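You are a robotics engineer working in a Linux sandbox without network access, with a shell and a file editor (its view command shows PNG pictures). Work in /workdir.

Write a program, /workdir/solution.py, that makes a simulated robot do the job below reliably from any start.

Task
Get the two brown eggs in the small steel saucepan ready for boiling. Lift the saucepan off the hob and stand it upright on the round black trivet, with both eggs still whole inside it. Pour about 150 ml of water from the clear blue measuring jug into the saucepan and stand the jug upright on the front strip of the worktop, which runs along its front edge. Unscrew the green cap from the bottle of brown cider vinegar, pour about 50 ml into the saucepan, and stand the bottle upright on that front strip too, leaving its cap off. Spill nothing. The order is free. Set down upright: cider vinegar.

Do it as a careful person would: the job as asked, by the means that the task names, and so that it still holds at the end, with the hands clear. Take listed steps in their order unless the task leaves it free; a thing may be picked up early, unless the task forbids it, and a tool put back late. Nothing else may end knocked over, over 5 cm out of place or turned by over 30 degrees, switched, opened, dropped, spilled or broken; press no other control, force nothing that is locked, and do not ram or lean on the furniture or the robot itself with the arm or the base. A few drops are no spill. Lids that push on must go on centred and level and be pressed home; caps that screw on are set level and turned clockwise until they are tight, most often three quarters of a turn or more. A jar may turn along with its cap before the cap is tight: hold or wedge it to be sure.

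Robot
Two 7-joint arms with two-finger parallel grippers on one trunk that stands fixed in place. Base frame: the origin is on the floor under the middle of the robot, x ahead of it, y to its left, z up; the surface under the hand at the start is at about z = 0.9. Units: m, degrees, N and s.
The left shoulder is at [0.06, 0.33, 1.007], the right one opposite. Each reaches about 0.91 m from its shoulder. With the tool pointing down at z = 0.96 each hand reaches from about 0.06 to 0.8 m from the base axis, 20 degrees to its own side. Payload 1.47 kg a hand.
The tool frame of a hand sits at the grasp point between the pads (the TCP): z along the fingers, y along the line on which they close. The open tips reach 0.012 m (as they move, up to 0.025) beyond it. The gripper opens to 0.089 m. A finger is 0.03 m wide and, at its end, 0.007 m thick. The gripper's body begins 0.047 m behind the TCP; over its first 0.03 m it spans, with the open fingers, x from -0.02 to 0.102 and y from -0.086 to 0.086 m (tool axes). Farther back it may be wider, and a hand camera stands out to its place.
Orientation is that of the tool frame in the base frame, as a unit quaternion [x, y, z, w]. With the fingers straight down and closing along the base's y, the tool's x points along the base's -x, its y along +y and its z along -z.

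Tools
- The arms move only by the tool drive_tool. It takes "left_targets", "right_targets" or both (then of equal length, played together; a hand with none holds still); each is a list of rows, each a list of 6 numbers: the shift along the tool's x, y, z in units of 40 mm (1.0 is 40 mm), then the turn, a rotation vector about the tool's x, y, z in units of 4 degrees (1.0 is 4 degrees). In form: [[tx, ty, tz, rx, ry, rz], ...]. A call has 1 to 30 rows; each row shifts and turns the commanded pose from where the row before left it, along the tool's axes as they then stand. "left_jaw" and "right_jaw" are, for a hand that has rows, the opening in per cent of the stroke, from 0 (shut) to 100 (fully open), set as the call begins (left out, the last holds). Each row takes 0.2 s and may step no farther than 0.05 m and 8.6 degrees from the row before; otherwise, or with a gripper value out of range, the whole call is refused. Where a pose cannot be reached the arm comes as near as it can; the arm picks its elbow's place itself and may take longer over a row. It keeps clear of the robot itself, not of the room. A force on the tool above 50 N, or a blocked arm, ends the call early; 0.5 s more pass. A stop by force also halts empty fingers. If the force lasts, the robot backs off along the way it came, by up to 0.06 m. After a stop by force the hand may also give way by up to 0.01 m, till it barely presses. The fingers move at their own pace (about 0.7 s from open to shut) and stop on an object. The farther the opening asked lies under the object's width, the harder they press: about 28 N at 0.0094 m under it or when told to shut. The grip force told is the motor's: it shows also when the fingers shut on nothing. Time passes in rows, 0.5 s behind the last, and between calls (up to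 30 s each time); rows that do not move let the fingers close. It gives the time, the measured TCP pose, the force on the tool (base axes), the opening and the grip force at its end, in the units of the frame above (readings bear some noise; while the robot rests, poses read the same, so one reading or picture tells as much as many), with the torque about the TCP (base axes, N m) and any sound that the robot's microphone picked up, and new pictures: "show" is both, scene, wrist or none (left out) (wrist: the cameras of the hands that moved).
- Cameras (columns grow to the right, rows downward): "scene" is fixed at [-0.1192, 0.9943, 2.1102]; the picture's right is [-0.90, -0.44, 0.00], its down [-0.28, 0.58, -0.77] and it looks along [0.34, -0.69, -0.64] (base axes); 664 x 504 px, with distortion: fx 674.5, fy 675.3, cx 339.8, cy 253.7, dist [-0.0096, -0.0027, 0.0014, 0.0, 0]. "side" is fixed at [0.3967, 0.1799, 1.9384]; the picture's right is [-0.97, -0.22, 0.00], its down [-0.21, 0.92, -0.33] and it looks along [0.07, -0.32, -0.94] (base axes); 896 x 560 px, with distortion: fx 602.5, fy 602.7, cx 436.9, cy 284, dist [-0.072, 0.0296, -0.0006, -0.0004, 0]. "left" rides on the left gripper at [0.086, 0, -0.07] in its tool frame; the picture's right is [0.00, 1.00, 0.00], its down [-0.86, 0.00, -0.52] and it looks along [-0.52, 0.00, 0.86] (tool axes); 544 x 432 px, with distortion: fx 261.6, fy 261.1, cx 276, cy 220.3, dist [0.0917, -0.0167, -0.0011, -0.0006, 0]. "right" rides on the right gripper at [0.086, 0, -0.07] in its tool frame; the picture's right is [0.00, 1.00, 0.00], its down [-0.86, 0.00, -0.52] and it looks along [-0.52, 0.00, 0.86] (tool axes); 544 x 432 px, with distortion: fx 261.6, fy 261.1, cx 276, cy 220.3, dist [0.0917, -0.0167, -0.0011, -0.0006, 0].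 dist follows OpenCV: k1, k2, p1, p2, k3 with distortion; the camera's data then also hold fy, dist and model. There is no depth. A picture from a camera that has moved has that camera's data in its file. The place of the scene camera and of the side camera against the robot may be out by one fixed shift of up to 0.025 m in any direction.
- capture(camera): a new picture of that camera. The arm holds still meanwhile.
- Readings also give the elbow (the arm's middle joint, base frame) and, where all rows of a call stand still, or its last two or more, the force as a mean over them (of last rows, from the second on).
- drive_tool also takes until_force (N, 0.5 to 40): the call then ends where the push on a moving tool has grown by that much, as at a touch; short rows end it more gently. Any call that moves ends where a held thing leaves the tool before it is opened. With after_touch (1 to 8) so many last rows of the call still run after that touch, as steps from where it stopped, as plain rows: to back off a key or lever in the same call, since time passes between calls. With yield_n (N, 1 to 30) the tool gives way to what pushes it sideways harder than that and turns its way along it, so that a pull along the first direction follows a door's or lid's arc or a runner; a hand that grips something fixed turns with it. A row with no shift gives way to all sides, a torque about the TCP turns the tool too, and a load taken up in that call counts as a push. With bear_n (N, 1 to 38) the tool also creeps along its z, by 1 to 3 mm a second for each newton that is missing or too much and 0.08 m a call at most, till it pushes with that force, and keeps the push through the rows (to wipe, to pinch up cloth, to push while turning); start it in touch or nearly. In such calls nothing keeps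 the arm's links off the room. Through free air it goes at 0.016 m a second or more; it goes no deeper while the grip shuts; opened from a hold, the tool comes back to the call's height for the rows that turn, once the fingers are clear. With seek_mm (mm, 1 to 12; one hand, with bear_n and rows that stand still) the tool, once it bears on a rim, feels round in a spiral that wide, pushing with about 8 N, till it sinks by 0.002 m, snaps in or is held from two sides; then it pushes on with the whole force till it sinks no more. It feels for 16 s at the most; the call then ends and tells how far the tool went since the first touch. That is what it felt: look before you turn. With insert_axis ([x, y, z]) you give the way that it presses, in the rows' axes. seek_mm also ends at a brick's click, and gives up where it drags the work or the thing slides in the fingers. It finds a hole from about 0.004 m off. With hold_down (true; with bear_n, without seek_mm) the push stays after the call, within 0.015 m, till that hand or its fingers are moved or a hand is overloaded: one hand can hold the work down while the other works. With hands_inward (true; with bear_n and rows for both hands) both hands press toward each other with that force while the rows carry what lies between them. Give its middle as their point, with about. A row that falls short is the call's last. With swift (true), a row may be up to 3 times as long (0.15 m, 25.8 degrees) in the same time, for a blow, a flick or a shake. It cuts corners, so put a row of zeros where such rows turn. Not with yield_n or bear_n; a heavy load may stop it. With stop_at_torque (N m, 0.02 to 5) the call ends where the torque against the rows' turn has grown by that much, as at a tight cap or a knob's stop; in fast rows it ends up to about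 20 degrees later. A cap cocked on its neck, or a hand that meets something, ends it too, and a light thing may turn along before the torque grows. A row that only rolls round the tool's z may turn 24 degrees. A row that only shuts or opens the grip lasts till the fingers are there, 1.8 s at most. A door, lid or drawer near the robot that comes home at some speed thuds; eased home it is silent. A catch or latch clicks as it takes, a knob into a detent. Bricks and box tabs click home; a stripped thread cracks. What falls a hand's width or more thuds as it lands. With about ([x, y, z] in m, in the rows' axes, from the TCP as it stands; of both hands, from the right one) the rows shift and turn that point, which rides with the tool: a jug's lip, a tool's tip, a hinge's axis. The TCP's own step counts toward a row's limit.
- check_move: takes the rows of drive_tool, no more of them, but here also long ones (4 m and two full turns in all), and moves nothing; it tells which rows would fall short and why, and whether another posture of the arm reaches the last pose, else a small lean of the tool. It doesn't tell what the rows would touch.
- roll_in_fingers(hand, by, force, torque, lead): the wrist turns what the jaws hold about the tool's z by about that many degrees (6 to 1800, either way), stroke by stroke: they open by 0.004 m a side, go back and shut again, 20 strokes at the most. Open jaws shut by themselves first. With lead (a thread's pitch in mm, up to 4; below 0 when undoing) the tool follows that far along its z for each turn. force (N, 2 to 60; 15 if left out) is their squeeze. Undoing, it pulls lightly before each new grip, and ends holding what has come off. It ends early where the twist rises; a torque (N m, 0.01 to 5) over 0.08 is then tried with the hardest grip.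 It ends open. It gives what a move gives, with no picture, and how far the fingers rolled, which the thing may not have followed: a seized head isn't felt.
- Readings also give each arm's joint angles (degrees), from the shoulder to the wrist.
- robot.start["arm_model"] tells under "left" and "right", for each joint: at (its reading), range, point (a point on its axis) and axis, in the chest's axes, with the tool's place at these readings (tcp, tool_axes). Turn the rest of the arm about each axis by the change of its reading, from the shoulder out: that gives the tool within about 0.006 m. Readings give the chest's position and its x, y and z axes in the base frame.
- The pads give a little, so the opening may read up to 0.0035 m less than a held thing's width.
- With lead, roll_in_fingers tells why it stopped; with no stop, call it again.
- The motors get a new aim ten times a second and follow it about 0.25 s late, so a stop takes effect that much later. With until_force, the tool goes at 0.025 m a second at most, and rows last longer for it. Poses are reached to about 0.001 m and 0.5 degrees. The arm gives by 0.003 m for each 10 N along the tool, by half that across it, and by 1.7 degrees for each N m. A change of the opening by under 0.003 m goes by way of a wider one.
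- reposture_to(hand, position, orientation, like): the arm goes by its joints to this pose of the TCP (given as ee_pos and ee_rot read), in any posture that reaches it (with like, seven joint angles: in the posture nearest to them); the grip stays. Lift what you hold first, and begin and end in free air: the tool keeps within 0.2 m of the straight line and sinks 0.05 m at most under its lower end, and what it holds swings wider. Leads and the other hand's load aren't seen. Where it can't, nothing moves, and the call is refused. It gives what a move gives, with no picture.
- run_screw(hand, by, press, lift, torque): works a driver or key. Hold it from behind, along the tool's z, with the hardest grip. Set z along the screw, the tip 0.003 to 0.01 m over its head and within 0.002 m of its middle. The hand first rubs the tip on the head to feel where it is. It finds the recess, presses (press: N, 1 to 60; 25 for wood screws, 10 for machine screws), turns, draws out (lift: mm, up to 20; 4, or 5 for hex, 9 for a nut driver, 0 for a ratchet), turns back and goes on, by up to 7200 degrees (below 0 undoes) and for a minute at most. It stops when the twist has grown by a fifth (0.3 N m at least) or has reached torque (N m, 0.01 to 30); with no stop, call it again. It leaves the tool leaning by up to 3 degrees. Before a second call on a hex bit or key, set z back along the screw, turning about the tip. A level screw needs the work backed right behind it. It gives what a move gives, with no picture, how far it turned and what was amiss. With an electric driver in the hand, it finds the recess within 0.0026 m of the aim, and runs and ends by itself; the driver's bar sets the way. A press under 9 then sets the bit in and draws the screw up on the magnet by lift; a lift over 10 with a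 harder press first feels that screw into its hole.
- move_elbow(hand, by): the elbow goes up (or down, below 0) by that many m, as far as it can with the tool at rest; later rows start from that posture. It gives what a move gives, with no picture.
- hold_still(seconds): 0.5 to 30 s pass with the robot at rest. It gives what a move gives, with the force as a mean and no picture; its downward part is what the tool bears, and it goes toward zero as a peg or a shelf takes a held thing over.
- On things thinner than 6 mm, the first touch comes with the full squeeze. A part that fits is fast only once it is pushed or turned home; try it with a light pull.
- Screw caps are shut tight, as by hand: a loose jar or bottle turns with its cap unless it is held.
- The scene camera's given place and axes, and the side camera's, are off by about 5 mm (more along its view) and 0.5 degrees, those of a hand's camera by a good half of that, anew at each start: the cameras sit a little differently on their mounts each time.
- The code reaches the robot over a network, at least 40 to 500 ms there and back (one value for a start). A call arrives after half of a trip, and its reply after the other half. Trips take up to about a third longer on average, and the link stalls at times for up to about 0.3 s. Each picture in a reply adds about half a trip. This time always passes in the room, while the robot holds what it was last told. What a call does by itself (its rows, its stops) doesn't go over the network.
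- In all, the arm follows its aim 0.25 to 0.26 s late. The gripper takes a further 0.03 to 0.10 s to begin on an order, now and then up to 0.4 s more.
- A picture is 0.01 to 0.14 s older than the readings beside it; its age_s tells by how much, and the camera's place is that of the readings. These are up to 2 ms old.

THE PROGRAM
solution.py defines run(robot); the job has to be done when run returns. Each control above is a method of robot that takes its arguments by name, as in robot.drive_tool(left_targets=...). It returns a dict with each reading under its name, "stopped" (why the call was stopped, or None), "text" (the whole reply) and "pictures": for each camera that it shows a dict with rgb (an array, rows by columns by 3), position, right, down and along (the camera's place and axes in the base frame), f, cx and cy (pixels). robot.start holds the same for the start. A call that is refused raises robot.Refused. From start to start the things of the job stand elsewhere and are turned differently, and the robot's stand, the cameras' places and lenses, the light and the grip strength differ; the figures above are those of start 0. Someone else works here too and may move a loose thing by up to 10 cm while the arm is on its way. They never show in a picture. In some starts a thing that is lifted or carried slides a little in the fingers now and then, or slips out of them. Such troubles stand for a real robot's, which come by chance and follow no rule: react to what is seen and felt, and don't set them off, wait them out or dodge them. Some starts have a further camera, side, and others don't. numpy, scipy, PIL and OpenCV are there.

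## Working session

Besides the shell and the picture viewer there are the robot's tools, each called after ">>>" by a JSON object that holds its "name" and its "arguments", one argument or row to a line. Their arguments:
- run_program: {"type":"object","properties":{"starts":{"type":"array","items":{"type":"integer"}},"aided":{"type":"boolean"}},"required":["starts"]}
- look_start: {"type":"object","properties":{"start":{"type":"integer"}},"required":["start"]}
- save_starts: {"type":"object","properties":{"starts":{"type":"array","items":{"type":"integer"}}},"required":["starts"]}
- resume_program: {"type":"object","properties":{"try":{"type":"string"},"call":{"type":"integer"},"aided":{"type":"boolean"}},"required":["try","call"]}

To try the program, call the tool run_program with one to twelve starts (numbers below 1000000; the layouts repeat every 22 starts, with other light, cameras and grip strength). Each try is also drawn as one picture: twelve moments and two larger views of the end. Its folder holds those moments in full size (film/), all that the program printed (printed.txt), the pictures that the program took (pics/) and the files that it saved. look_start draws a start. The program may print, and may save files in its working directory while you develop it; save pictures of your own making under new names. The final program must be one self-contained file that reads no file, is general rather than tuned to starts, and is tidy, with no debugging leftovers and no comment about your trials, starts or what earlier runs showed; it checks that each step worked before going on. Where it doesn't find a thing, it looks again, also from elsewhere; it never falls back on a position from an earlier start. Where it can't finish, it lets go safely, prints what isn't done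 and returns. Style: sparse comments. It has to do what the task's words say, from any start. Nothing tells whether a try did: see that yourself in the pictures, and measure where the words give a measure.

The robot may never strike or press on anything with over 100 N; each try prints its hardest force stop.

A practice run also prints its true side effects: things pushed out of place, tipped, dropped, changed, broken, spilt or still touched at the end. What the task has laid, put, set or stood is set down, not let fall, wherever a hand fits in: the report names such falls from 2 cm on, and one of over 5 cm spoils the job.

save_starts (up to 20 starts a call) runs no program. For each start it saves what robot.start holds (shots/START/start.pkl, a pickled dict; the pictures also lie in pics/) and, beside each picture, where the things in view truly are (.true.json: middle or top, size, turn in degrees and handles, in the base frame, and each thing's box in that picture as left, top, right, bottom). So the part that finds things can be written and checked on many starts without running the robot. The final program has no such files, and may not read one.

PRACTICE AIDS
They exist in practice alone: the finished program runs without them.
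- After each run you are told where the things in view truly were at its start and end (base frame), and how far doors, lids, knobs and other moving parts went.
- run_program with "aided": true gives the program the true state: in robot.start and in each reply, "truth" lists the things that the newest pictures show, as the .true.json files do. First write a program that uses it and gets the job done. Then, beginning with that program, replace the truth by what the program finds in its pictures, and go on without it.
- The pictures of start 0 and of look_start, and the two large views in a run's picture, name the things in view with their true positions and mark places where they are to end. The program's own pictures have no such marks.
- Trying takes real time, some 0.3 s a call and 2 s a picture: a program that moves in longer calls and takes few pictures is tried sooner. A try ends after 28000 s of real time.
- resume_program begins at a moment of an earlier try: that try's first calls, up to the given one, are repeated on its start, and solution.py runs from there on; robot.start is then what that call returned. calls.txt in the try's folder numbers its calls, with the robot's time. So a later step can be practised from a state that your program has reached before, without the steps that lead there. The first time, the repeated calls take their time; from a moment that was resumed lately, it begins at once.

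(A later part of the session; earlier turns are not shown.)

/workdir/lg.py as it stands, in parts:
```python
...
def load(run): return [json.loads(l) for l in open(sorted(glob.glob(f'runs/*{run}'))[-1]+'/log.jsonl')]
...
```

>>> {"name": "run_program", "arguments": {
  "starts": [926,927,929,934,935,936,937,938,939,940,941,943],
  "aided": false
}}

```text
start 926: the program ran to its end; ended at 925 s after 183 calls; force stops 0; side effects: none; picture: runs/016_start926/film.png
truly, at the start (base frame, m): small saucepan middle [0.839, -0.095, 0.996], turned -176.0 degrees; trivet middle [0.434, -0.081, 0.909], turned 82.0 degrees; measuring jug middle [0.563, -0.317, 0.972], turned 0.0 degrees; front worktop strip top [0.485, -0.05, 0.9], turned -90.0 degrees; cider vinegar bottle middle [0.496, 0.117, 1.016], turned 25.0 degrees; lid middle [0.496, 0.117, 1.127], turned 25.0 degrees
truly, at the end (base frame, m): small saucepan middle [0.36, -0.054, 0.964], turned 162.0 degrees; trivet middle [0.434, -0.081, 0.909], turned 82.0 degrees; measuring jug middle [0.489, -0.373, 0.972], turned -61.0 degrees; front worktop strip top [0.485, -0.05, 0.9], turned -90.0 degrees; cider vinegar bottle middle [0.517, 0.161, 1.016], turned 51.0 degrees; lid middle [0.481, 0.323, 0.909], turned -94.0 degrees
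truly, parts that move: back right burner knob turns from 0 (shut) to 150 (open) degrees: 0 at the start, 0 to 0 on the way, 0 at the end; front right burner knob turns from 0 (shut) to 150 (open) degrees: 0 at the start, 0 to 0 on the way, 0 at the end; middle burner knob turns from 0 (shut) to 150 (open) degrees: 0 at the start, 0 to 0 on the way, 0 at the end; back left burner knob turns from 0 (shut) to 150 (open) degrees: 0 at the start, 0 to 0 on the way, 0 at the end; front left burner knob turns from 0 (shut) to 150 (open) degrees: 0 at the start, 0 to 0 on the way, 0 at the end; top wide unit pan drawer slides from 0 (shut) to 660 (open) mm: 0 at the start, 0 to 0 on the way, 0 at the end; top narrow unit drawer slides from 0 (shut) to 660 (open) mm: 0 at the start, 0 to 0 on the way, 0 at the end; second narrow unit drawer slides from 0 (shut) to 660 (open) mm: 0 at the start, 0 to 0 on the way, 0 at the end
Poured 151 ml of water.
Poured 47 ml of vinegar.
The eggs are ready for boiling.

start 927: the program ran to its end; ended at 1181 s after 207 calls; force stops 0; side effects: none; picture: runs/016_start927/film.png
truly, at the start (base frame, m): small saucepan middle [0.839, 0.105, 0.996], turned -176.0 degrees; trivet middle [0.458, 0.119, 0.909], turned -72.0 degrees; measuring jug middle [0.551, -0.128, 0.972], turned -9.0 degrees; front worktop strip top [0.485, 0.15, 0.9], turned -90.0 degrees; cider vinegar bottle middle [0.533, 0.37, 1.016], turned 91.0 degrees; lid middle [0.533, 0.37, 1.127], turned 91.0 degrees; back right burner knob middle [0.669, -0.017, 0.916], turned to 0.0 degrees (shut 0.0, open 150.0); front right burner knob middle [0.669, 0.049, 0.916], turned to 0.0 degrees (shut 0.0, open 150.0); middle burner knob middle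 [0.669, 0.115, 0.916], turned to 0.0 degrees (shut 0.0, open 150.0)
truly, at the end (base frame, m): small saucepan middle [0.387, 0.098, 0.964], turned -165.0 degrees; trivet middle [0.458, 0.119, 0.909], turned -72.0 degrees; measuring jug middle [0.493, -0.171, 0.972], turned -58.0 degrees; front worktop strip top [0.485, 0.15, 0.9], turned -90.0 degrees; cider vinegar bottle middle [0.483, 0.368, 1.016], turned 74.0 degrees; lid middle [0.484, 0.599, 0.909], turned -70.0 degrees
truly, parts that move: back right burner knob turns from 0 (shut) to 150 (open) degrees: 0 at the start, 0 to 0 on the way, 0 at the end; front right burner knob turns from 0 (shut) to 150 (open) degrees: 0 at the start, 0 to 0 on the way, 0 at the end; middle burner knob turns from 0 (shut) to 150 (open) degrees: 0 at the start, 0 to 0 on the way, 0 at the end; back left burner knob turns from 0 (shut) to 150 (open) degrees: 0 at the start, 0 to 0 on the way, 0 at the end; front left burner knob turns from 0 (shut) to 150 (open) degrees: 0 at the start, 0 to 0 on the way, 0 at the end
Poured 151 ml of water.
Poured 51 ml of vinegar.
The eggs are ready for boiling.

start 929: the program ran to its end; ended at 1130 s after 202 calls; force stops 0; side effects: none; picture: runs/016_start929/film.png
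truly, at the start (base frame, m): small saucepan middle [0.839, 0.106, 0.996], turned -175.0 degrees; trivet middle [0.493, 0.017, 0.909], turned 94.0 degrees; measuring jug middle [0.518, -0.196, 0.972], turned 92.0 degrees; front worktop strip top [0.485, 0.15, 0.9], turned -90.0 degrees; cider vinegar bottle middle [0.55, 0.296, 1.016], turned 11.0 degrees; lid middle [0.55, 0.296, 1.127], turned 11.0 degrees
truly, at the end (base frame, m): small saucepan middle [0.418, -0.011, 0.964], turned -164.0 degrees; trivet middle [0.493, 0.017, 0.909], turned 94.0 degrees; measuring jug middle [0.491, -0.294, 0.972], turned -60.0 degrees; front worktop strip top [0.485, 0.15, 0.9], turned -90.0 degrees; cider vinegar bottle middle [0.484, 0.286, 1.016], turned -4.0 degrees; lid middle [0.485, 0.52, 0.909], turned -93.0 degrees
truly, parts that move: back left burner knob turns from 0 (shut) to 150 (open) degrees: 0 at the start, 0 to 0 on the way, 0 at the end; front left burner knob turns from 0 (shut) to 150 (open) degrees: 0 at the start, 0 to 0 on the way, 0 at the end; middle burner knob turns from 0 (shut) to 150 (open) degrees: 0 at the start, 0 to 0 on the way, 0 at the end; front right burner knob turns from 0 (shut) to 150 (open) degrees: 0 at the start, 0 to 0 on the way, 0 at the end; back right burner knob turns from 0 (shut) to 150 (open) degrees: 0 at the start, 0 to 0 on the way, 0 at the end
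Poured 148 ml of water.
Poured 48 ml of vinegar.
The eggs are ready for boiling.

start 934: the program ran to its end; ended at 1232 s after 206 calls; force stops 0; side effects: none; picture: runs/016_start934/film.png
truly, at the start (base frame, m): small saucepan middle [0.789, -0.045, 0.996], turned -176.0 degrees; trivet middle [0.412, -0.073, 0.909], turned -71.0 degrees; measuring jug middle [0.493, -0.306, 0.972], turned -158.0 degrees; front worktop strip top [0.435, 0.0, 0.9], turned -90.0 degrees; cider vinegar bottle middle [0.461, 0.155, 1.016], turned 65.0 degrees; lid middle [0.461, 0.155, 1.127], turned 65.0 degrees; back left burner knob middle [0.619, 0.097, 0.916], turned to 0.0 degrees (shut 0.0, open 150.0); front right burner knob middle [0.619, -0.101, 0.916], turned to 0.0 degrees (shut 0.0, open 150.0); back right burner knob middle [0.619, -0.167, 0.916], turned to 0.0 degrees (shut 0.0, open 150.0); front left burner knob middle [0.619, 0.031, 0.916], turned to 0.0 degrees (shut 0.0, open 150.0); middle burner knob middle [0.619, -0.035, 0.916], turned to 0.0 degrees (shut 0.0, open 150.0)
truly, at the end (base frame, m): small saucepan middle [0.346, -0.054, 0.964], turned 165.0 degrees; trivet middle [0.412, -0.073, 0.909], turned -71.0 degrees; measuring jug middle [0.443, -0.373, 0.972], turned -59.0 degrees; front worktop strip top [0.435, 0.0, 0.9], turned -90.0 degrees; cider vinegar bottle middle [0.435, 0.161, 1.016], turned 53.0 degrees; lid middle [0.434, 0.4, 0.909], turned 94.0 degrees
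truly, parts that move: back left burner knob turns from 0 (shut) to 150 (open) degrees: 0 at the start, 0 to 0 on the way, 0 at the end; front right burner knob turns from 0 (shut) to 150 (open) degrees: 0 at the start, 0 to 0 on the way, 0 at the end; back right burner knob turns from 0 (shut) to 150 (open) degrees: 0 at the start, 0 to 0 on the way, 0 at the end; front left burner knob turns from 0 (shut) to 150 (open) degrees: 0 at the start, 0 to 0 on the way, 0 at the end; middle burner knob turns from 0 (shut) to 150 (open) degrees: 0 at the start, 0 to 0 on the way, 0 at the end
Poured 147 ml of water.
hold_still: the controller broke the call off; the robot may have moved
Poured 48 ml of vinegar.
The eggs are ready for boiling.

start 935: the program ran to its end; ended at 1263 s after 222 calls; force stops 0; side effects: none; picture: runs/016_start935/film.png
truly, at the start (base frame, m): small saucepan middle [0.839, -0.095, 0.996], turned -176.0 degrees; trivet middle [0.439, -0.045, 0.909], turned 153.0 degrees; measuring jug middle [0.523, -0.296, 0.972], turned -166.0 degrees; front worktop strip top [0.485, -0.05, 0.9], turned -90.0 degrees; cider vinegar bottle middle [0.533, 0.138, 1.016], turned 22.0 degrees; lid middle [0.533, 0.138, 1.127], turned 22.0 degrees
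truly, at the end (base frame, m): small saucepan middle [0.367, -0.048, 0.964], turned -179.0 degrees; trivet middle [0.439, -0.045, 0.909], turned 153.0 degrees; measuring jug middle [0.492, -0.334, 0.972], turned -60.0 degrees; front worktop strip top [0.485, -0.05, 0.9], turned -90.0 degrees; cider vinegar bottle middle [0.482, 0.156, 1.016], turned 6.0 degrees; lid middle [0.484, 0.359, 0.909], turned -54.0 degrees
truly, parts that move: back right burner knob turns from 0 (shut) to 150 (open) degrees: 0 at the start, 0 to 0 on the way, 0 at the end; front right burner knob turns from 0 (shut) to 150 (open) degrees: 0 at the start, 0 to 0 on the way, 0 at the end; middle burner knob turns from 0 (shut) to 150 (open) degrees: 0 at the start, 0 to 0 on the way, 0 at the end; back left burner knob turns from 0 (shut) to 150 (open) degrees: 0 at the start, 0 to 0 on the way, 0 at the end; front left burner knob turns from 0 (shut) to 150 (open) degrees: 0 at the start, 0 to 0 on the way, 0 at the end
Poured 157 ml of water.
Poured 47 ml of vinegar.
The eggs are ready for boiling.

start 936: the program ran to its end; ended at 1092 s after 200 calls; force stops 0; side effects: none; picture: runs/016_start936/film.png
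truly, at the start (base frame, m): small saucepan middle [0.738, -0.195, 0.996], turned -176.0 degrees; trivet middle [0.386, -0.099, 0.909], turned 89.0 degrees; measuring jug middle [0.402, -0.467, 0.972], turned 52.0 degrees; front worktop strip top [0.385, -0.15, 0.9], turned -90.0 degrees; cider vinegar bottle middle [0.452, 0.067, 1.016], turned 149.0 degrees; lid middle [0.452, 0.067, 1.127], turned 149.0 degrees; middle burner knob middle [0.569, -0.185, 0.916], turned to 0.0 degrees (shut 0.0, open 150.0); front right burner knob middle [0.569, -0.251, 0.916], turned to 0.0 degrees (shut 0.0, open 150.0); front left burner knob middle [0.569, -0.119, 0.916], turned to 0.0 degrees (shut 0.0, open 150.0); back right burner knob middle [0.569, -0.317, 0.916], turned to 0.0 degrees (shut 0.0, open 150.0); back left burner knob middle [0.569, -0.053, 0.916], turned to 0.0 degrees (shut 0.0, open 150.0)
truly, at the end (base frame, m): small saucepan middle [0.318, -0.082, 0.964], turned 166.0 degrees; trivet middle [0.386, -0.099, 0.909], turned 89.0 degrees; measuring jug middle [0.388, -0.494, 0.972], turned -73.0 degrees; front worktop strip top [0.385, -0.15, 0.9], turned -90.0 degrees; cider vinegar bottle middle [0.386, 0.085, 1.016], turned 146.0 degrees; lid middle [0.385, 0.233, 0.909], turned -117.0 degrees; back right burner knob middle [0.569, -0.317, 0.916], turned to 0.0 degrees (shut 0.0, open 150.0)
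truly, parts that move: middle burner knob turns from 0 (shut) to 150 (open) degrees: 0 at the start, 0 to 0 on the way, 0 at the end; front right burner knob turns from 0 (shut) to 150 (open) degrees: 0 at the start, 0 to 0 on the way, 0 at the end; front left burner knob turns from 0 (shut) to 150 (open) degrees: 0 at the start, 0 to 0 on the way, 0 at the end; back right burner knob turns from 0 (shut) to 150 (open) degrees: 0 at the start, 0 to 0 on the way, 0 at the end; back left burner knob turns from 0 (shut) to 150 (open) degrees: 0 at the start, 0 to 0 on the way, 0 at the end; cooker hood light button slides from 0 (shut) to 2 (open) mm: -0 at the start, -0 to -0 on the way, -0 at the end
Poured 148 ml of water.
hold_still: the controller broke the call off; the robot may have moved
Poured 48 ml of vinegar.
The eggs are ready for boiling.

start 937: the simulator could not run this start; take another

start 938: the program ran to its end; ended at 1443 s after 228 calls; force stops 0; side effects: none; picture: runs/016_start938/film.png
truly, at the start (base frame, m): small saucepan middle [0.689, -0.145, 0.996], turned -176.0 degrees; trivet middle [0.285, -0.149, 0.909], turned 100.0 degrees; measuring jug middle [0.374, -0.445, 0.972], turned -113.0 degrees; front worktop strip top [0.335, -0.1, 0.9], turned -90.0 degrees; cider vinegar bottle middle [0.357, 0.062, 1.016], turned 34.0 degrees; lid middle [0.357, 0.062, 1.127], turned 34.0 degrees; back left burner knob middle [0.519, -0.003, 0.916], turned to 0.0 degrees (shut 0.0, open 150.0); front left burner knob middle [0.519, -0.069, 0.916], turned to 0.0 degrees (shut 0.0, open 150.0); small burner cap middle [0.649, 0.068, 0.935], turned -90.0 degrees; small burner crown middle [0.649, 0.068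, 0.926], turned -90.0 degrees; middle burner knob middle [0.519, -0.135, 0.916], turned to 0.0 degrees (shut 0.0, open 150.0); back right burner knob middle [0.519, -0.267, 0.916], turned to 0.0 degrees (shut 0.0, open 150.0); front right burner knob middle [0.519, -0.201, 0.916], turned to 0.0 degrees (shut 0.0, open 150.0); egg middle [0.755, -0.098, 0.975], turned 42.0 degrees; left pan support middle [0.757, 0.074, 0.927], turned -89.0 degrees
truly, at the end (base frame, m): small saucepan middle [0.225, -0.114, 0.964], turned 149.0 degrees; trivet middle [0.285, -0.149, 0.909], turned 100.0 degrees; measuring jug middle [0.336, -0.452, 0.972], turned -55.0 degrees; front worktop strip top [0.335, -0.1, 0.9], turned -90.0 degrees; cider vinegar bottle middle [0.327, 0.082, 1.016], turned 21.0 degrees; lid middle [0.329, 0.282, 0.909], turned -49.0 degrees; striped tea towel middle [0.616, 0.33, 0.911]; back left burner knob middle [0.519, -0.003, 0.916], turned to 0.0 degrees (shut 0.0, open 150.0)
truly, parts that move: back left burner knob turns from 0 (shut) to 150 (open) degrees: 0 at the start, 0 to 0 on the way, 0 at the end; front left burner knob turns from 0 (shut) to 150 (open) degrees: 0 at the start, 0 to 0 on the way, 0 at the end; middle burner knob turns from 0 (shut) to 150 (open) degrees: 0 at the start, 0 to 0 on the way, 0 at the end; back right burner knob turns from 0 (shut) to 150 (open) degrees: 0 at the start, 0 to 0 on the way, 0 at the end; front right burner knob turns from 0 (shut) to 150 (open) degrees: 0 at the start, 0 to 0 on the way, 0 at the end; top wide unit pan drawer slides from 0 (shut) to 660 (open) mm: 0 at the start, 0 to 0 on the way, 0 at the end; top narrow unit drawer slides from 0 (shut) to 660 (open) mm: 0 at the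 start, 0 to 0 on the way, 0 at the end; second narrow unit drawer slides from 0 (shut) to 660 (open) mm: 0 at the start, 0 to 0 on the way, 0 at the end
Poured 148 ml of water.
Poured 50 ml of vinegar.
The eggs are ready for boiling.

start 939: the program ran to its end; ended at 1303 s after 209 calls; force stops 0; side effects: none; picture: runs/016_start939/film.png
truly, at the start (base frame, m): small saucepan middle [0.739, -0.095, 0.996], turned -176.0 degrees; trivet middle [0.361, -0.154, 0.909], turned -35.0 degrees; measuring jug middle [0.415, -0.403, 0.972], turned 22.0 degrees; front worktop strip top [0.385, -0.05, 0.9], turned -90.0 degrees; cider vinegar bottle middle [0.443, 0.119, 1.016], turned -33.0 degrees; lid middle [0.443, 0.119, 1.127], turned -33.0 degrees; back left burner knob middle [0.569, 0.047, 0.916], turned to 0.0 degrees (shut 0.0, open 150.0); front left burner knob middle [0.569, -0.019, 0.916], turned to 0.0 degrees (shut 0.0, open 150.0); middle burner knob middle [0.569, -0.085, 0.916], turned to 0.0 degrees (shut 0.0, open 150.0)
truly, at the end (base frame, m): small saucepan middle [0.297, -0.114, 0.964], turned 151.0 degrees; trivet middle [0.361, -0.154, 0.909], turned -35.0 degrees; measuring jug middle [0.387, -0.456, 0.972], turned -76.0 degrees; front worktop strip top [0.385, -0.05, 0.9], turned -90.0 degrees; cider vinegar bottle middle [0.386, 0.123, 1.016], turned -36.0 degrees; lid middle [0.384, 0.36, 0.909], turned 36.0 degrees; back left burner knob middle [0.569, 0.047, 0.916], turned to 0.0 degrees (shut 0.0, open 150.0)
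truly, parts that move: back left burner knob turns from 0 (shut) to 150 (open) degrees: 0 at the start, 0 to 0 on the way, 0 at the end; front left burner knob turns from 0 (shut) to 150 (open) degrees: 0 at the start, 0 to 0 on the way, 0 at the end; middle burner knob turns from 0 (shut) to 150 (open) degrees: 0 at the start, 0 to 0 on the way, 0 at the end; back right burner knob turns from 0 (shut) to 150 (open) degrees: 0 at the start, 0 to 0 on the way, 0 at the end; front right burner knob turns from 0 (shut) to 150 (open) degrees: 0 at the start, 0 to 0 on the way, 0 at the end; cooker hood light button slides from 0 (shut) to 2 (open) mm: -0 at the start, -0 to -0 on the way, -0 at the end; cooker hood low fan button slides from 0 (shut) to 2 (open) mm: -0 at the start, -0 to -0 on the way, -0 at the end; cooker hood high fan button slides from 0 (shut) to 2 (open) mm: -0 at the start, -0 to -0 on the way, -0 at the end
Poured 151 ml of water.
Poured 47 ml of vinegar.
The eggs are ready for boiling.

start 940: the program ran to its end; ended at 1138 s after 203 calls; force stops 0; side effects: none; picture: runs/016_start940/film.png
truly, at the start (base frame, m): small saucepan middle [0.839, 0.105, 0.996], turned -176.0 degrees; trivet middle [0.438, 0.147, 0.909], turned 95.0 degrees; measuring jug middle [0.538, -0.133, 0.972], turned -11.0 degrees; front worktop strip top [0.485, 0.15, 0.9], turned -90.0 degrees; cider vinegar bottle middle [0.552, 0.317, 1.016], turned -46.0 degrees; lid middle [0.552, 0.317, 1.127], turned -46.0 degrees
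truly, at the end (base frame, m): small saucepan middle [0.379, 0.106, 0.964], turned -150.0 degrees; trivet middle [0.438, 0.147, 0.909], turned 95.0 degrees; measuring jug middle [0.498, -0.122, 0.972], turned -3.0 degrees; front worktop strip top [0.485, 0.15, 0.9], turned -90.0 degrees; cider vinegar bottle middle [0.482, 0.36, 1.016], turned -58.0 degrees; lid middle [0.483, 0.481, 0.909], turned 175.0 degrees
truly, parts that move: back left burner knob turns from 0 (shut) to 150 (open) degrees: 0 at the start, 0 to 0 on the way, 0 at the end; front left burner knob turns from 0 (shut) to 150 (open) degrees: 0 at the start, 0 to 0 on the way, 0 at the end; middle burner knob turns from 0 (shut) to 150 (open) degrees: 0 at the start, 0 to 0 on the way, 0 at the end; front right burner knob turns from 0 (shut) to 150 (open) degrees: 0 at the start, 0 to 0 on the way, 0 at the end; back right burner knob turns from 0 (shut) to 150 (open) degrees: 0 at the start, 0 to 0 on the way, 0 at the end
Poured 153 ml of water.
Poured 48 ml of vinegar.
The eggs are ready for boiling.

start 941: the program ran to its end; ended at 1378 s after 229 calls; force stops 0; side effects: none; picture: runs/016_start941/film.png
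truly, at the start (base frame, m): small saucepan middle [0.839, 0.105, 0.996], turned -176.0 degrees; trivet middle [0.542, 0.046, 0.909], turned 89.0 degrees; measuring jug middle [0.538, -0.196, 0.972], turned 61.0 degrees; front worktop strip top [0.485, 0.15, 0.9], turned -90.0 degrees; cider vinegar bottle middle [0.508, 0.357, 1.016], turned 146.0 degrees; lid middle [0.508, 0.357, 1.127], turned 146.0 degrees; back right burner knob middle [0.669, -0.017, 0.916], turned to 0.0 degrees (shut 0.0, open 150.0); front right burner knob middle [0.669, 0.049, 0.916], turned to 0.0 degrees (shut 0.0, open 150.0); middle burner knob middle [0.669, 0.115, 0.916], turned to 0.0 degrees (shut 0.0, open 150.0); front left burner knob middle [0.669, 0.181, 0.916], turned to 0.0 degrees (shut 0.0, open 150.0)
truly, at the end (base frame, m): small saucepan middle [0.467, 0.027, 0.964], turned -166.0 degrees; trivet middle [0.542, 0.046, 0.909], turned 89.0 degrees; measuring jug middle [0.471, -0.194, 0.972], turned -177.0 degrees; front worktop strip top [0.485, 0.15, 0.9], turned -90.0 degrees; cider vinegar bottle middle [0.486, 0.364, 1.016], turned 133.0 degrees; lid middle [0.486, 0.521, 0.909], turned -54.0 degrees
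truly, parts that move: back right burner knob turns from 0 (shut) to 150 (open) degrees: 0 at the start, 0 to 0 on the way, 0 at the end; front right burner knob turns from 0 (shut) to 150 (open) degrees: 0 at the start, 0 to 0 on the way, 0 at the end; middle burner knob turns from 0 (shut) to 150 (open) degrees: 0 at the start, 0 to 0 on the way, 0 at the end; front left burner knob turns from 0 (shut) to 150 (open) degrees: 0 at the start, 0 to 0 on the way, 0 at the end; back left burner knob turns from 0 (shut) to 150 (open) degrees: 0 at the start, 0 to 0 on the way, 0 at the end
Poured 150 ml of water.
Poured 49 ml of vinegar.
The eggs are ready for boiling.

start 943: the program ran to its end; ended at 1380 s after 214 calls; force stops 0; side effects: none; picture: runs/016_start943/film.png
truly, at the start (base frame, m): small saucepan middle [0.689, -0.145, 0.996], turned -176.0 degrees; trivet middle [0.364, -0.127, 0.909], turned -84.0 degrees; measuring jug middle [0.378, -0.436, 0.972], turned -163.0 degrees; front worktop strip top [0.335, -0.1, 0.9], turned -90.0 degrees; cider vinegar bottle middle [0.398, 0.049, 1.016], turned 61.0 degrees; lid middle [0.398, 0.049, 1.127], turned 61.0 degrees; back left burner knob middle [0.519, -0.003, 0.916], turned to 0.0 degrees (shut 0.0, open 150.0); front left burner knob middle [0.519, -0.069, 0.916], turned to 0.0 degrees (shut 0.0, open 150.0); small burner cap middle [0.649, 0.068, 0.935], turned -90.0 degrees; small burner crown middle [0.649, 0.068, 0.926], turned -90.0 degrees; middle burner knob middle [0.519, -0.135, 0.916], turned to 0.0 degrees (shut 0.0, open 150.0); front right burner knob middle [0.519, -0.201, 0.916], turned to 0.0 degrees (shut 0.0, open 150.0); back right burner knob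 middle [0.519, -0.267, 0.916], turned to 0.0 degrees (shut 0.0, open 150.0); egg middle [0.755, -0.098, 0.975], turned 42.0 degrees; left pan support middle [0.757, 0.074, 0.927], turned -89.0 degrees
truly, at the end (base frame, m): small saucepan middle [0.286, -0.108, 0.964], turned 166.0 degrees; trivet middle [0.364, -0.127, 0.909], turned -84.0 degrees; measuring jug middle [0.339, -0.453, 0.972], turned -77.0 degrees; front worktop strip top [0.335, -0.1, 0.9], turned -90.0 degrees; cider vinegar bottle middle [0.301, 0.082, 1.016], turned 32.0 degrees; lid middle [0.337, 0.242, 0.909], turned 140.0 degrees; striped tea towel middle [0.616, 0.33, 0.911]
truly, parts that move: back left burner knob turns from 0 (shut) to 150 (open) degrees: 0 at the start, 0 to 0 on the way, 0 at the end; front left burner knob turns from 0 (shut) to 150 (open) degrees: 0 at the start, 0 to 0 on the way, 0 at the end; middle burner knob turns from 0 (shut) to 150 (open) degrees: 0 at the start, 0 to 0 on the way, 0 at the end; front right burner knob turns from 0 (shut) to 150 (open) degrees: 0 at the start, 0 to 0 on the way, 0 at the end; back right burner knob turns from 0 (shut) to 150 (open) degrees: 0 at the start, 0 to 0 on the way, 0 at the end; cooker hood light button slides from 0 (shut) to 2 (open) mm: -0 at the start, -0 to -0 on the way, -0 at the end; cooker hood low fan button slides from 0 (shut) to 2 (open) mm: -0 at the start, -0 to -0 on the way, -0 at the end
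Poured 150 ml of water.
hold_still: the controller broke the call off; the robot may have moved
Poured 53 ml of vinegar.
The eggs are ready for boiling.
```

```bash
cd /workdir && python3 - <<'E'
import numpy as np
# start: pan middle, yaw, z; trivet; strip x, y; jug middle, yaw, z; bottle; cap
R={926:((.36,-.054,162,.964),(.434,-.081),(.485,-.05),(.489,-.373,-61,.972),(.517,.161,1.016),(.481,.323,.909)),
927:((.387,.098,-165,.964),(.458,.119),(.485,.15),(.493,-.171,-58,.972),(.483,.368,1.016),(.484,.599,.909)),
929:((.418,-.011,-164,.964),(.493,.017),(.485,.15),(.491,-.294,-60,.972),(.484,.286,1.016),(.485,.52,.909)),
934:((.346,-.054,165,.964),(.412,-.073),(.435,0),(.443,-.373,-59,.972),(.435,.161,1.016),(.434,.4,.909)),
935:((.367,-.048,-179,.964),(.439,-.045),(.485,-.05),(.492,-.334,-60,.972),(.482,.156,1.016),(.484,.359,.909)),
936:((.318,-.082,166,.964),(.386,-.099),(.385,-.15),(.388,-.494,-73,.972),(.386,.085,1.016),(.385,.233,.909)),
938:((.225,-.114,149,.964),(.285,-.149),(.335,-.1),(.336,-.452,-55,.972),(.327,.082,1.016),(.329,.282,.909)),
939:((.297,-.114,151,.964),(.361,-.154),(.385,-.05),(.387,-.456,-76,.972),(.386,.123,1.016),(.384,.36,.909)),
940:((.379,.106,-150,.964),(.438,.147),(.485,.15),(.498,-.122,-3,.972),(.482,.36,1.016),(.483,.481,.909)),
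941:((.467,.027,-166,.964),(.542,.046),(.485,.15),(.471,-.194,-177,.972),(.486,.364,1.016),(.486,.521,.909)),
943:((.286,-.108,166,.964),(.364,-.127),(.335,-.1),(.339,-.453,-77,.972),(.301,.082,1.016),(.337,.242,.909))}
d=lambda a:np.array([np.cos(np.radians(a)),np.sin(np.radians(a))])
for s,(p,t,st,j,b,c) in R.items():
    ax=np.array(p[:2])-.078*d(p[2]); jx=np.array(j[:2])-.0145*d(j[2])
    print(s,'pan off trivet centre %.0f mm'%(1e3*np.linalg.norm(ax-t)),'| jug dx %+.0f dy %+.0f | bottle dx %+.0f dy %+.0f | cap dx %+.0f dy %+.0f'%tuple(1e3*np.r_[jx-st,np.subtract(b[:2],st),np.subtract(c[:2],st)]))
E
python3 -c "
import json;d=json.load(open('/workdir/shots/0/pics/000_scene.true.json'))
print([x for x in (d if isinstance(d,list) else d.get('things',d)) if 'strip' in str(x)])" 2>&1 | cut -c1-400; python3 -c "
from PIL import Image; print(Image.open('/workdir/runs/016_start926/film.png').size)"; ls runs/016_start926 runs/016_start926/film
```

```text
926 pan off trivet centre 3 mm | jug dx -3 dy -310 | bottle dx +32 dy +211 | cap dx -4 dy +373
927 pan off trivet centre 4 mm | jug dx +0 dy -309 | bottle dx -2 dy +218 | cap dx -1 dy +449
929 pan off trivet centre 7 mm | jug dx -1 dy -431 | bottle dx -1 dy +136 | cap dx +0 dy +370
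934 pan off trivet centre 9 mm | jug dx +1 dy -361 | bottle dx +0 dy +161 | cap dx -1 dy +400
935 pan off trivet centre 6 mm | jug dx -0 dy -271 | bottle dx -3 dy +206 | cap dx -1 dy +409
936 pan off trivet centre 8 mm | jug dx -1 dy -330 | bottle dx +1 dy +235 | cap dx +0 dy +383
938 pan off trivet centre 9 mm | jug dx -7 dy -340 | bottle dx -8 dy +182 | cap dx -6 dy +382
939 pan off trivet centre 5 mm | jug dx -2 dy -392 | bottle dx +1 dy +173 | cap dx -1 dy +410
940 pan off trivet centre 9 mm | jug dx -1 dy -271 | bottle dx -3 dy +210 | cap dx -2 dy +331
941 pan off trivet centre 1 mm | jug dx +0 dy -343 | bottle dx +1 dy +214 | cap dx +1 dy +371
943 pan off trivet centre 2 mm | jug dx +1 dy -339 | bottle dx -34 dy +182 | cap dx +2 dy +342
[{'name': 'front worktop strip', 'top': [0.385, -0.05, 0.9], 'size': [2.2, 0.22], 'yaw': -90.0}]
(1280, 1000)
runs/016_start926:
calls.txt
film
film.png
pics
printed.txt
solution.py

runs/016_start926/film:
00_0s.png
01_33s.png
02_71s.png
03_104s.png
04_133s.png
05_169s.png
06_260s.png
07_336s.png
08_443s.png
09_589s.png
10_747s.png
11_925s.png
```

View /workdir/runs/016_start926/film.png

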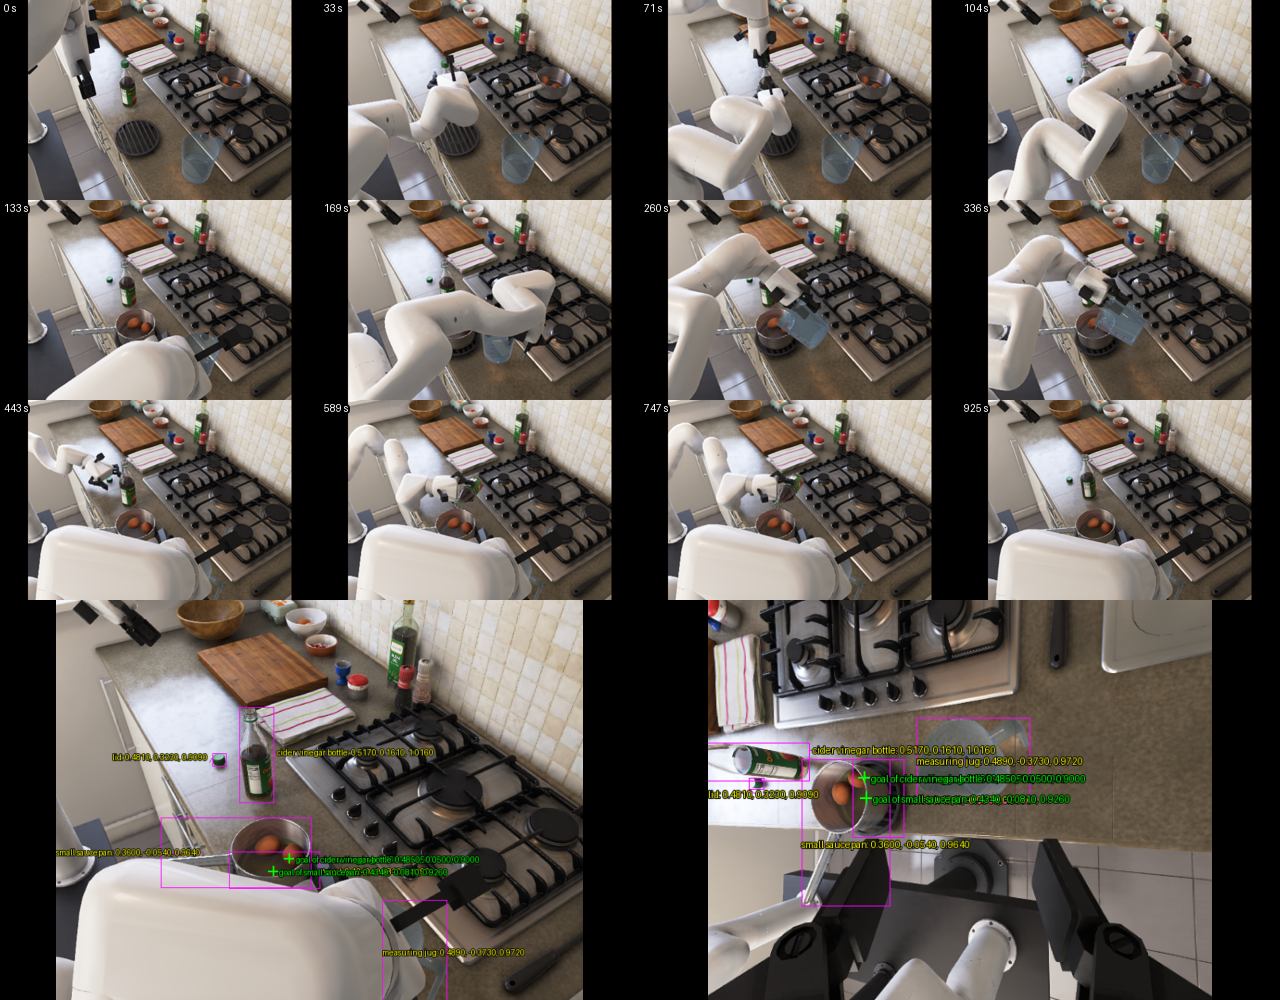

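```bash
cd /workdir && python3 - <<'E'
from PIL import Image, ImageDraw
S=[927,929,934,935,936,938,939,940,941,943]
for k,grp in enumerate((S[:4],S[4:7],S[7:])):
    M=Image.new('RGB',(1280,400*len(grp)))
    for i,s in enumerate(grp):
        im=Image.open(f'runs/016_start{s}/film.png').convert('RGB').crop((0,600,1280,1000)); ImageDraw.Draw(im).text((5,5),str(s),fill='white'); M.paste(im,(0,400*i))
    M.save(f'v/end016_{k}.png')
E
for s in 934 936 943; do echo == $s; awk '{t=$2; if (NR>1) printf "%s:%s(%.1f) ", $1,$4,t-p; p=t; if (NF>4) print "<<" $0 ">>"}' runs/016_start$s/calls.txt | grep -o ".\{0,200\}<<.*>>" | head -5; done; head -3 runs/016_start934/calls.txt
```

```text
== 934
== 936
== 943
1 5.8 s drive_tool
2 6.1 s capture
3 7.9 s drive_tool
```

View /workdir/v/end016_0.png

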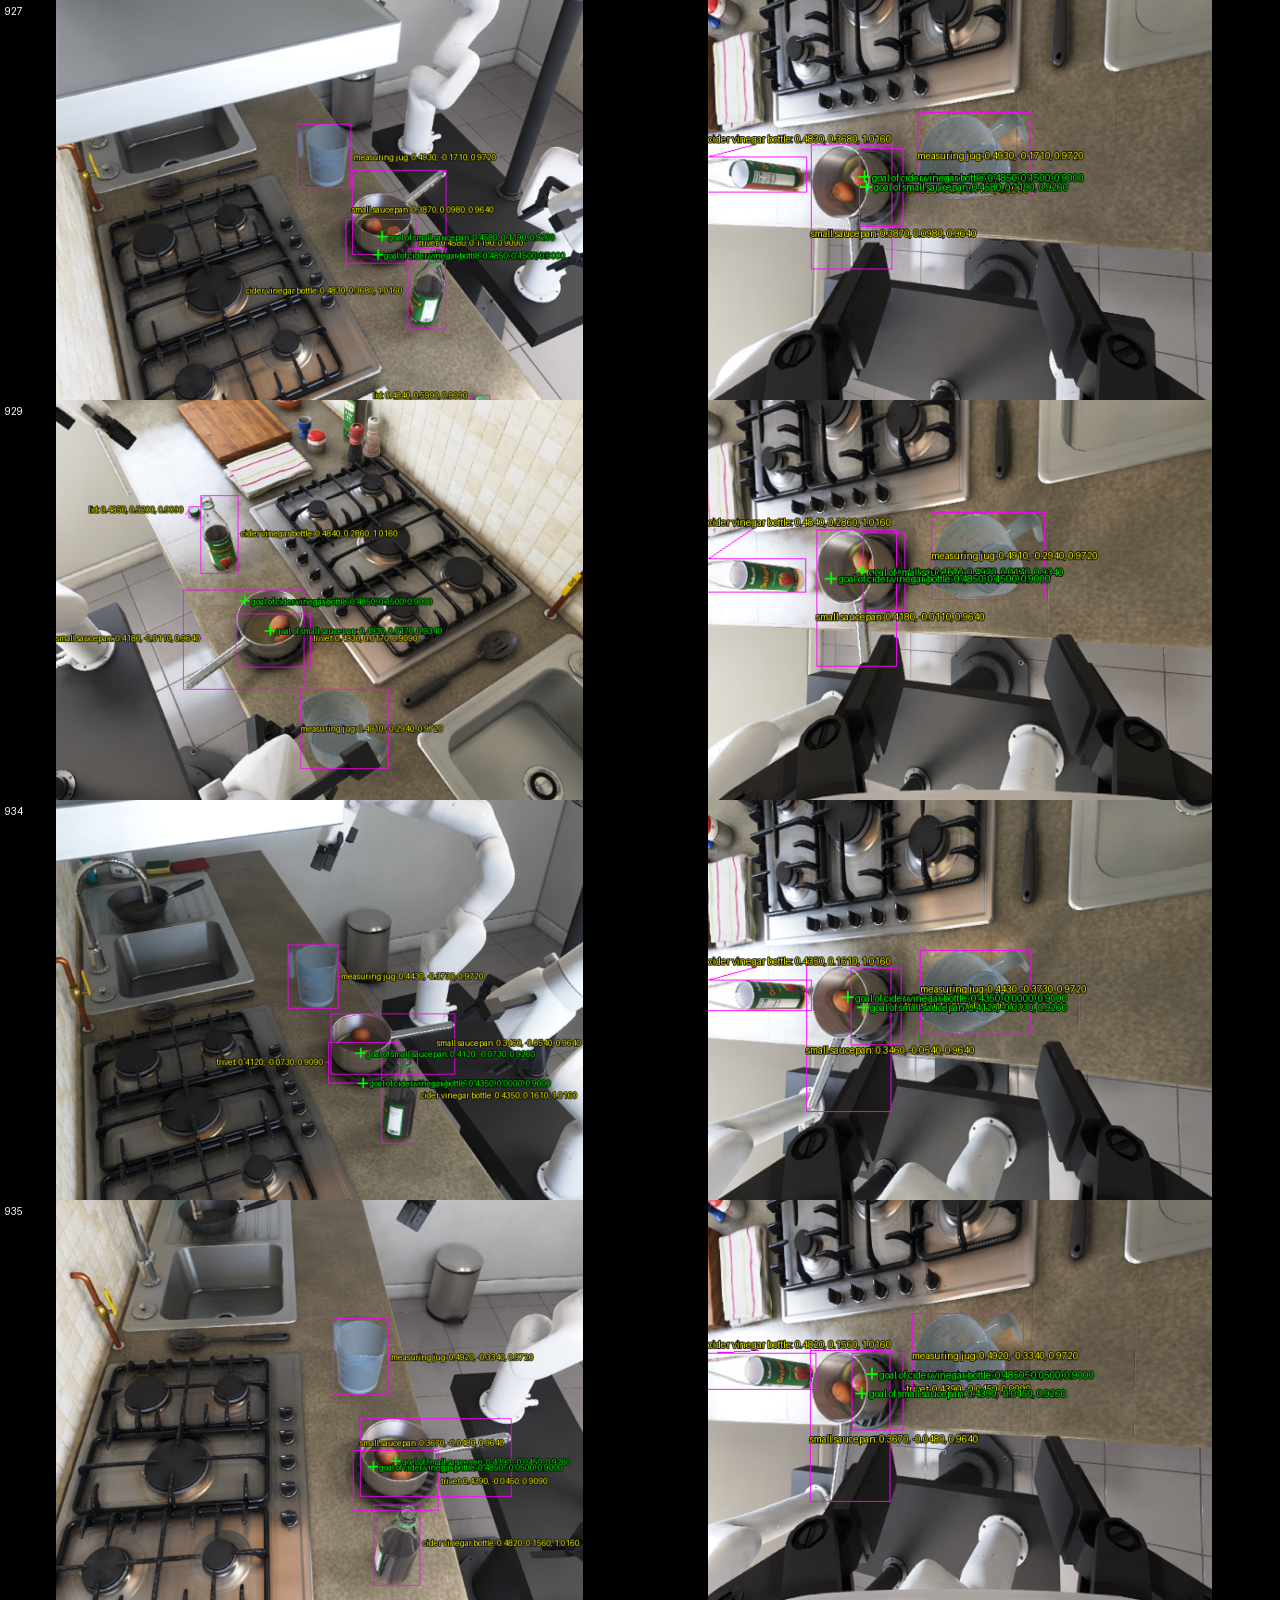

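View /workdir/v/end016_1.png

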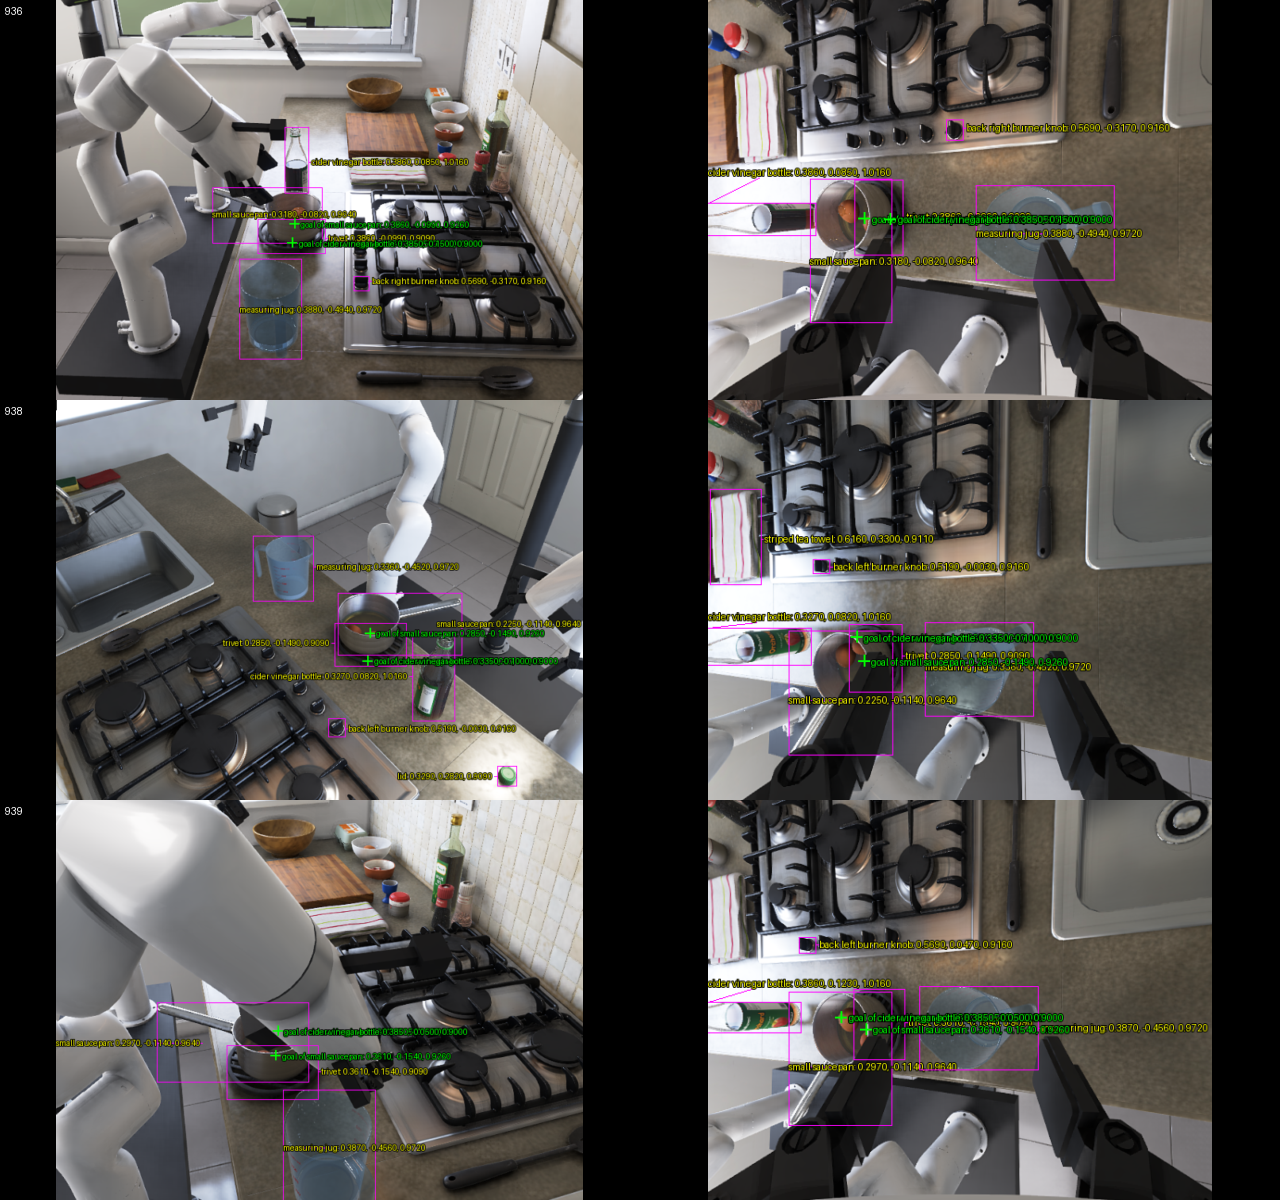

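View /workdir/v/end016_2.png

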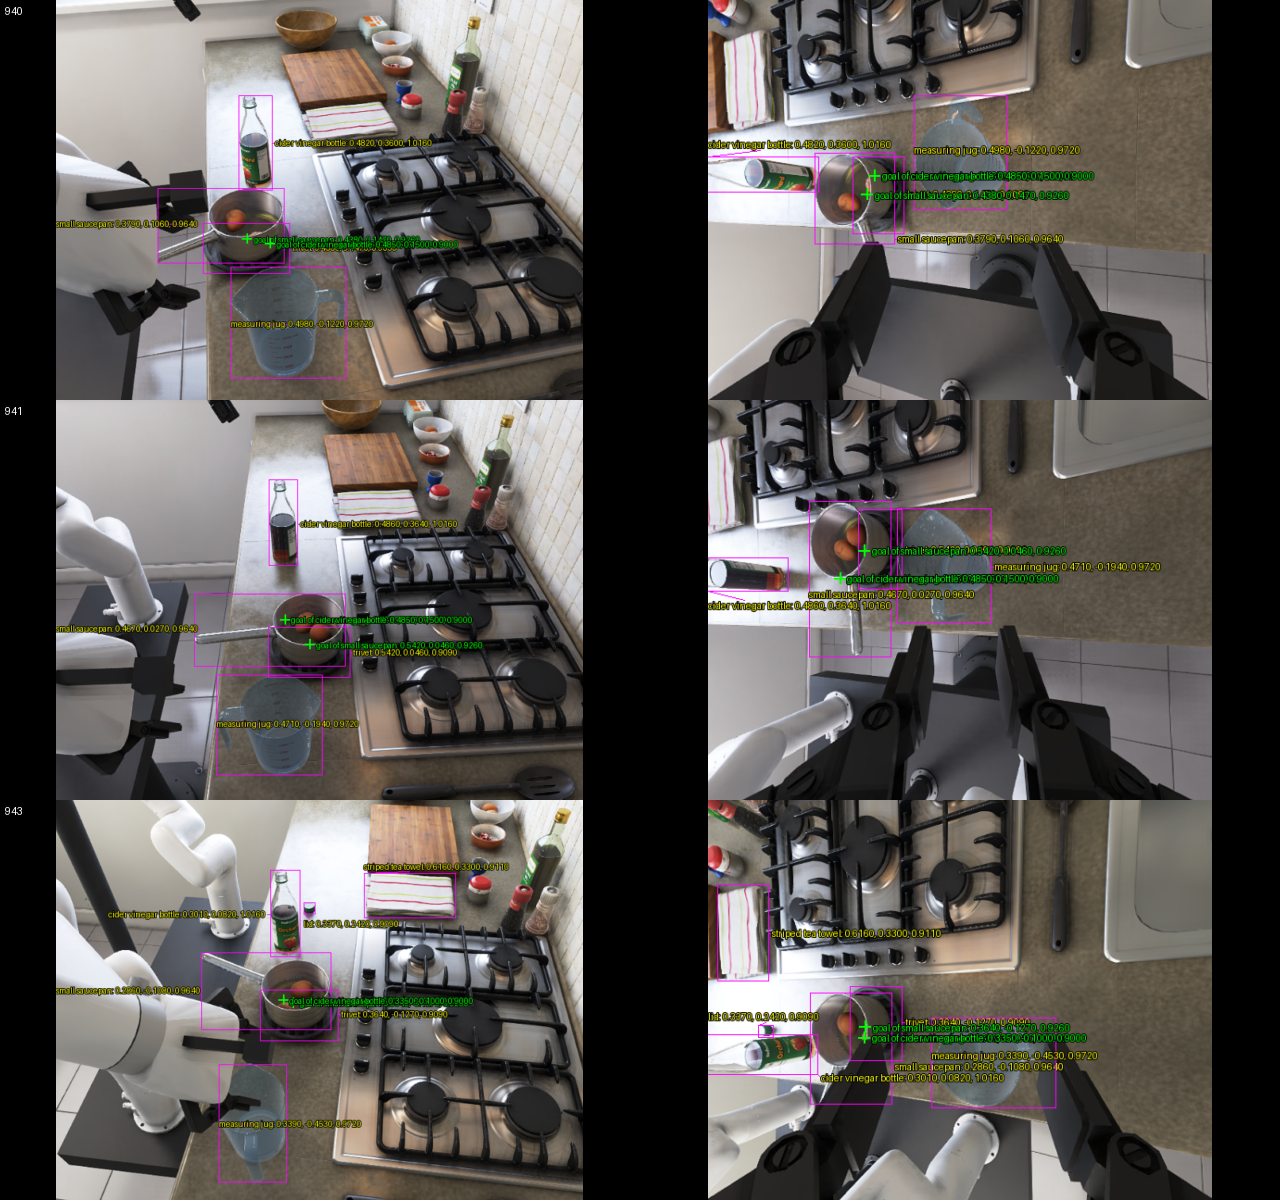

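```bash
cd /workdir && ls runs/016_start934/pics | tail -8; python3 - <<'E'
import glob,json,numpy as np
from PIL import Image, ImageDraw
T={926:(.434,-.081),927:(.458,.119),929:(.493,.017),934:(.412,-.073),935:(.439,-.045),936:(.386,-.099),938:(.285,-.149),939:(.361,-.154),940:(.438,.147),941:(.542,.046),943:(.364,-.127)}
M=Image.new('RGB',(6*220,4*220))
for k,(s,t) in enumerate(T.items()):
    P=sorted(glob.glob(f'runs/016_start{s}/pics/*.png'))[-4:]
    for n,p in enumerate((P[0],P[2])):
        c=json.load(open(p[:-4]+'.json')); d=np.r_[t,.96]-c['position']
        z=d@c['along']; u=c['cx']+c['f']*(d@c['right'])/z; v=c['cy']+c['f']*(d@c['down'])/z; r=.105*c['f']/z
        im=Image.open(p).convert('RGB').crop((int(u-r),int(v-r),int(u+r),int(v+r))).resize((220,220),Image.LANCZOS)
        ImageDraw.Draw(im).text((4,4),str(s),fill='yellow'); i=2*k+n; M.paste(im,(i%6*220,i//6*220))
M.save('v/eggs016.png')
for s in (934,936,943):
    L=[l.split() for l in open(f'runs/016_start{s}/calls.txt')]
    for i in range(2,len(L)-1):
        dt=float(L[i][1])-float(L[i-1][1])
        if L[i][3]=='hold_still' and L[i-1][3]=='hold_still' and dt<1.6: print(s,[(L[j][0],L[j][3],round(float(L[j][1])-float(L[j-1][1]),1)) for j in range(i-4,i+4)])
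E
```

```text
240_right.json
240_right.png
242_right.json
242_right.png
244_left.json
244_left.png
246_left.json
246_left.png
```

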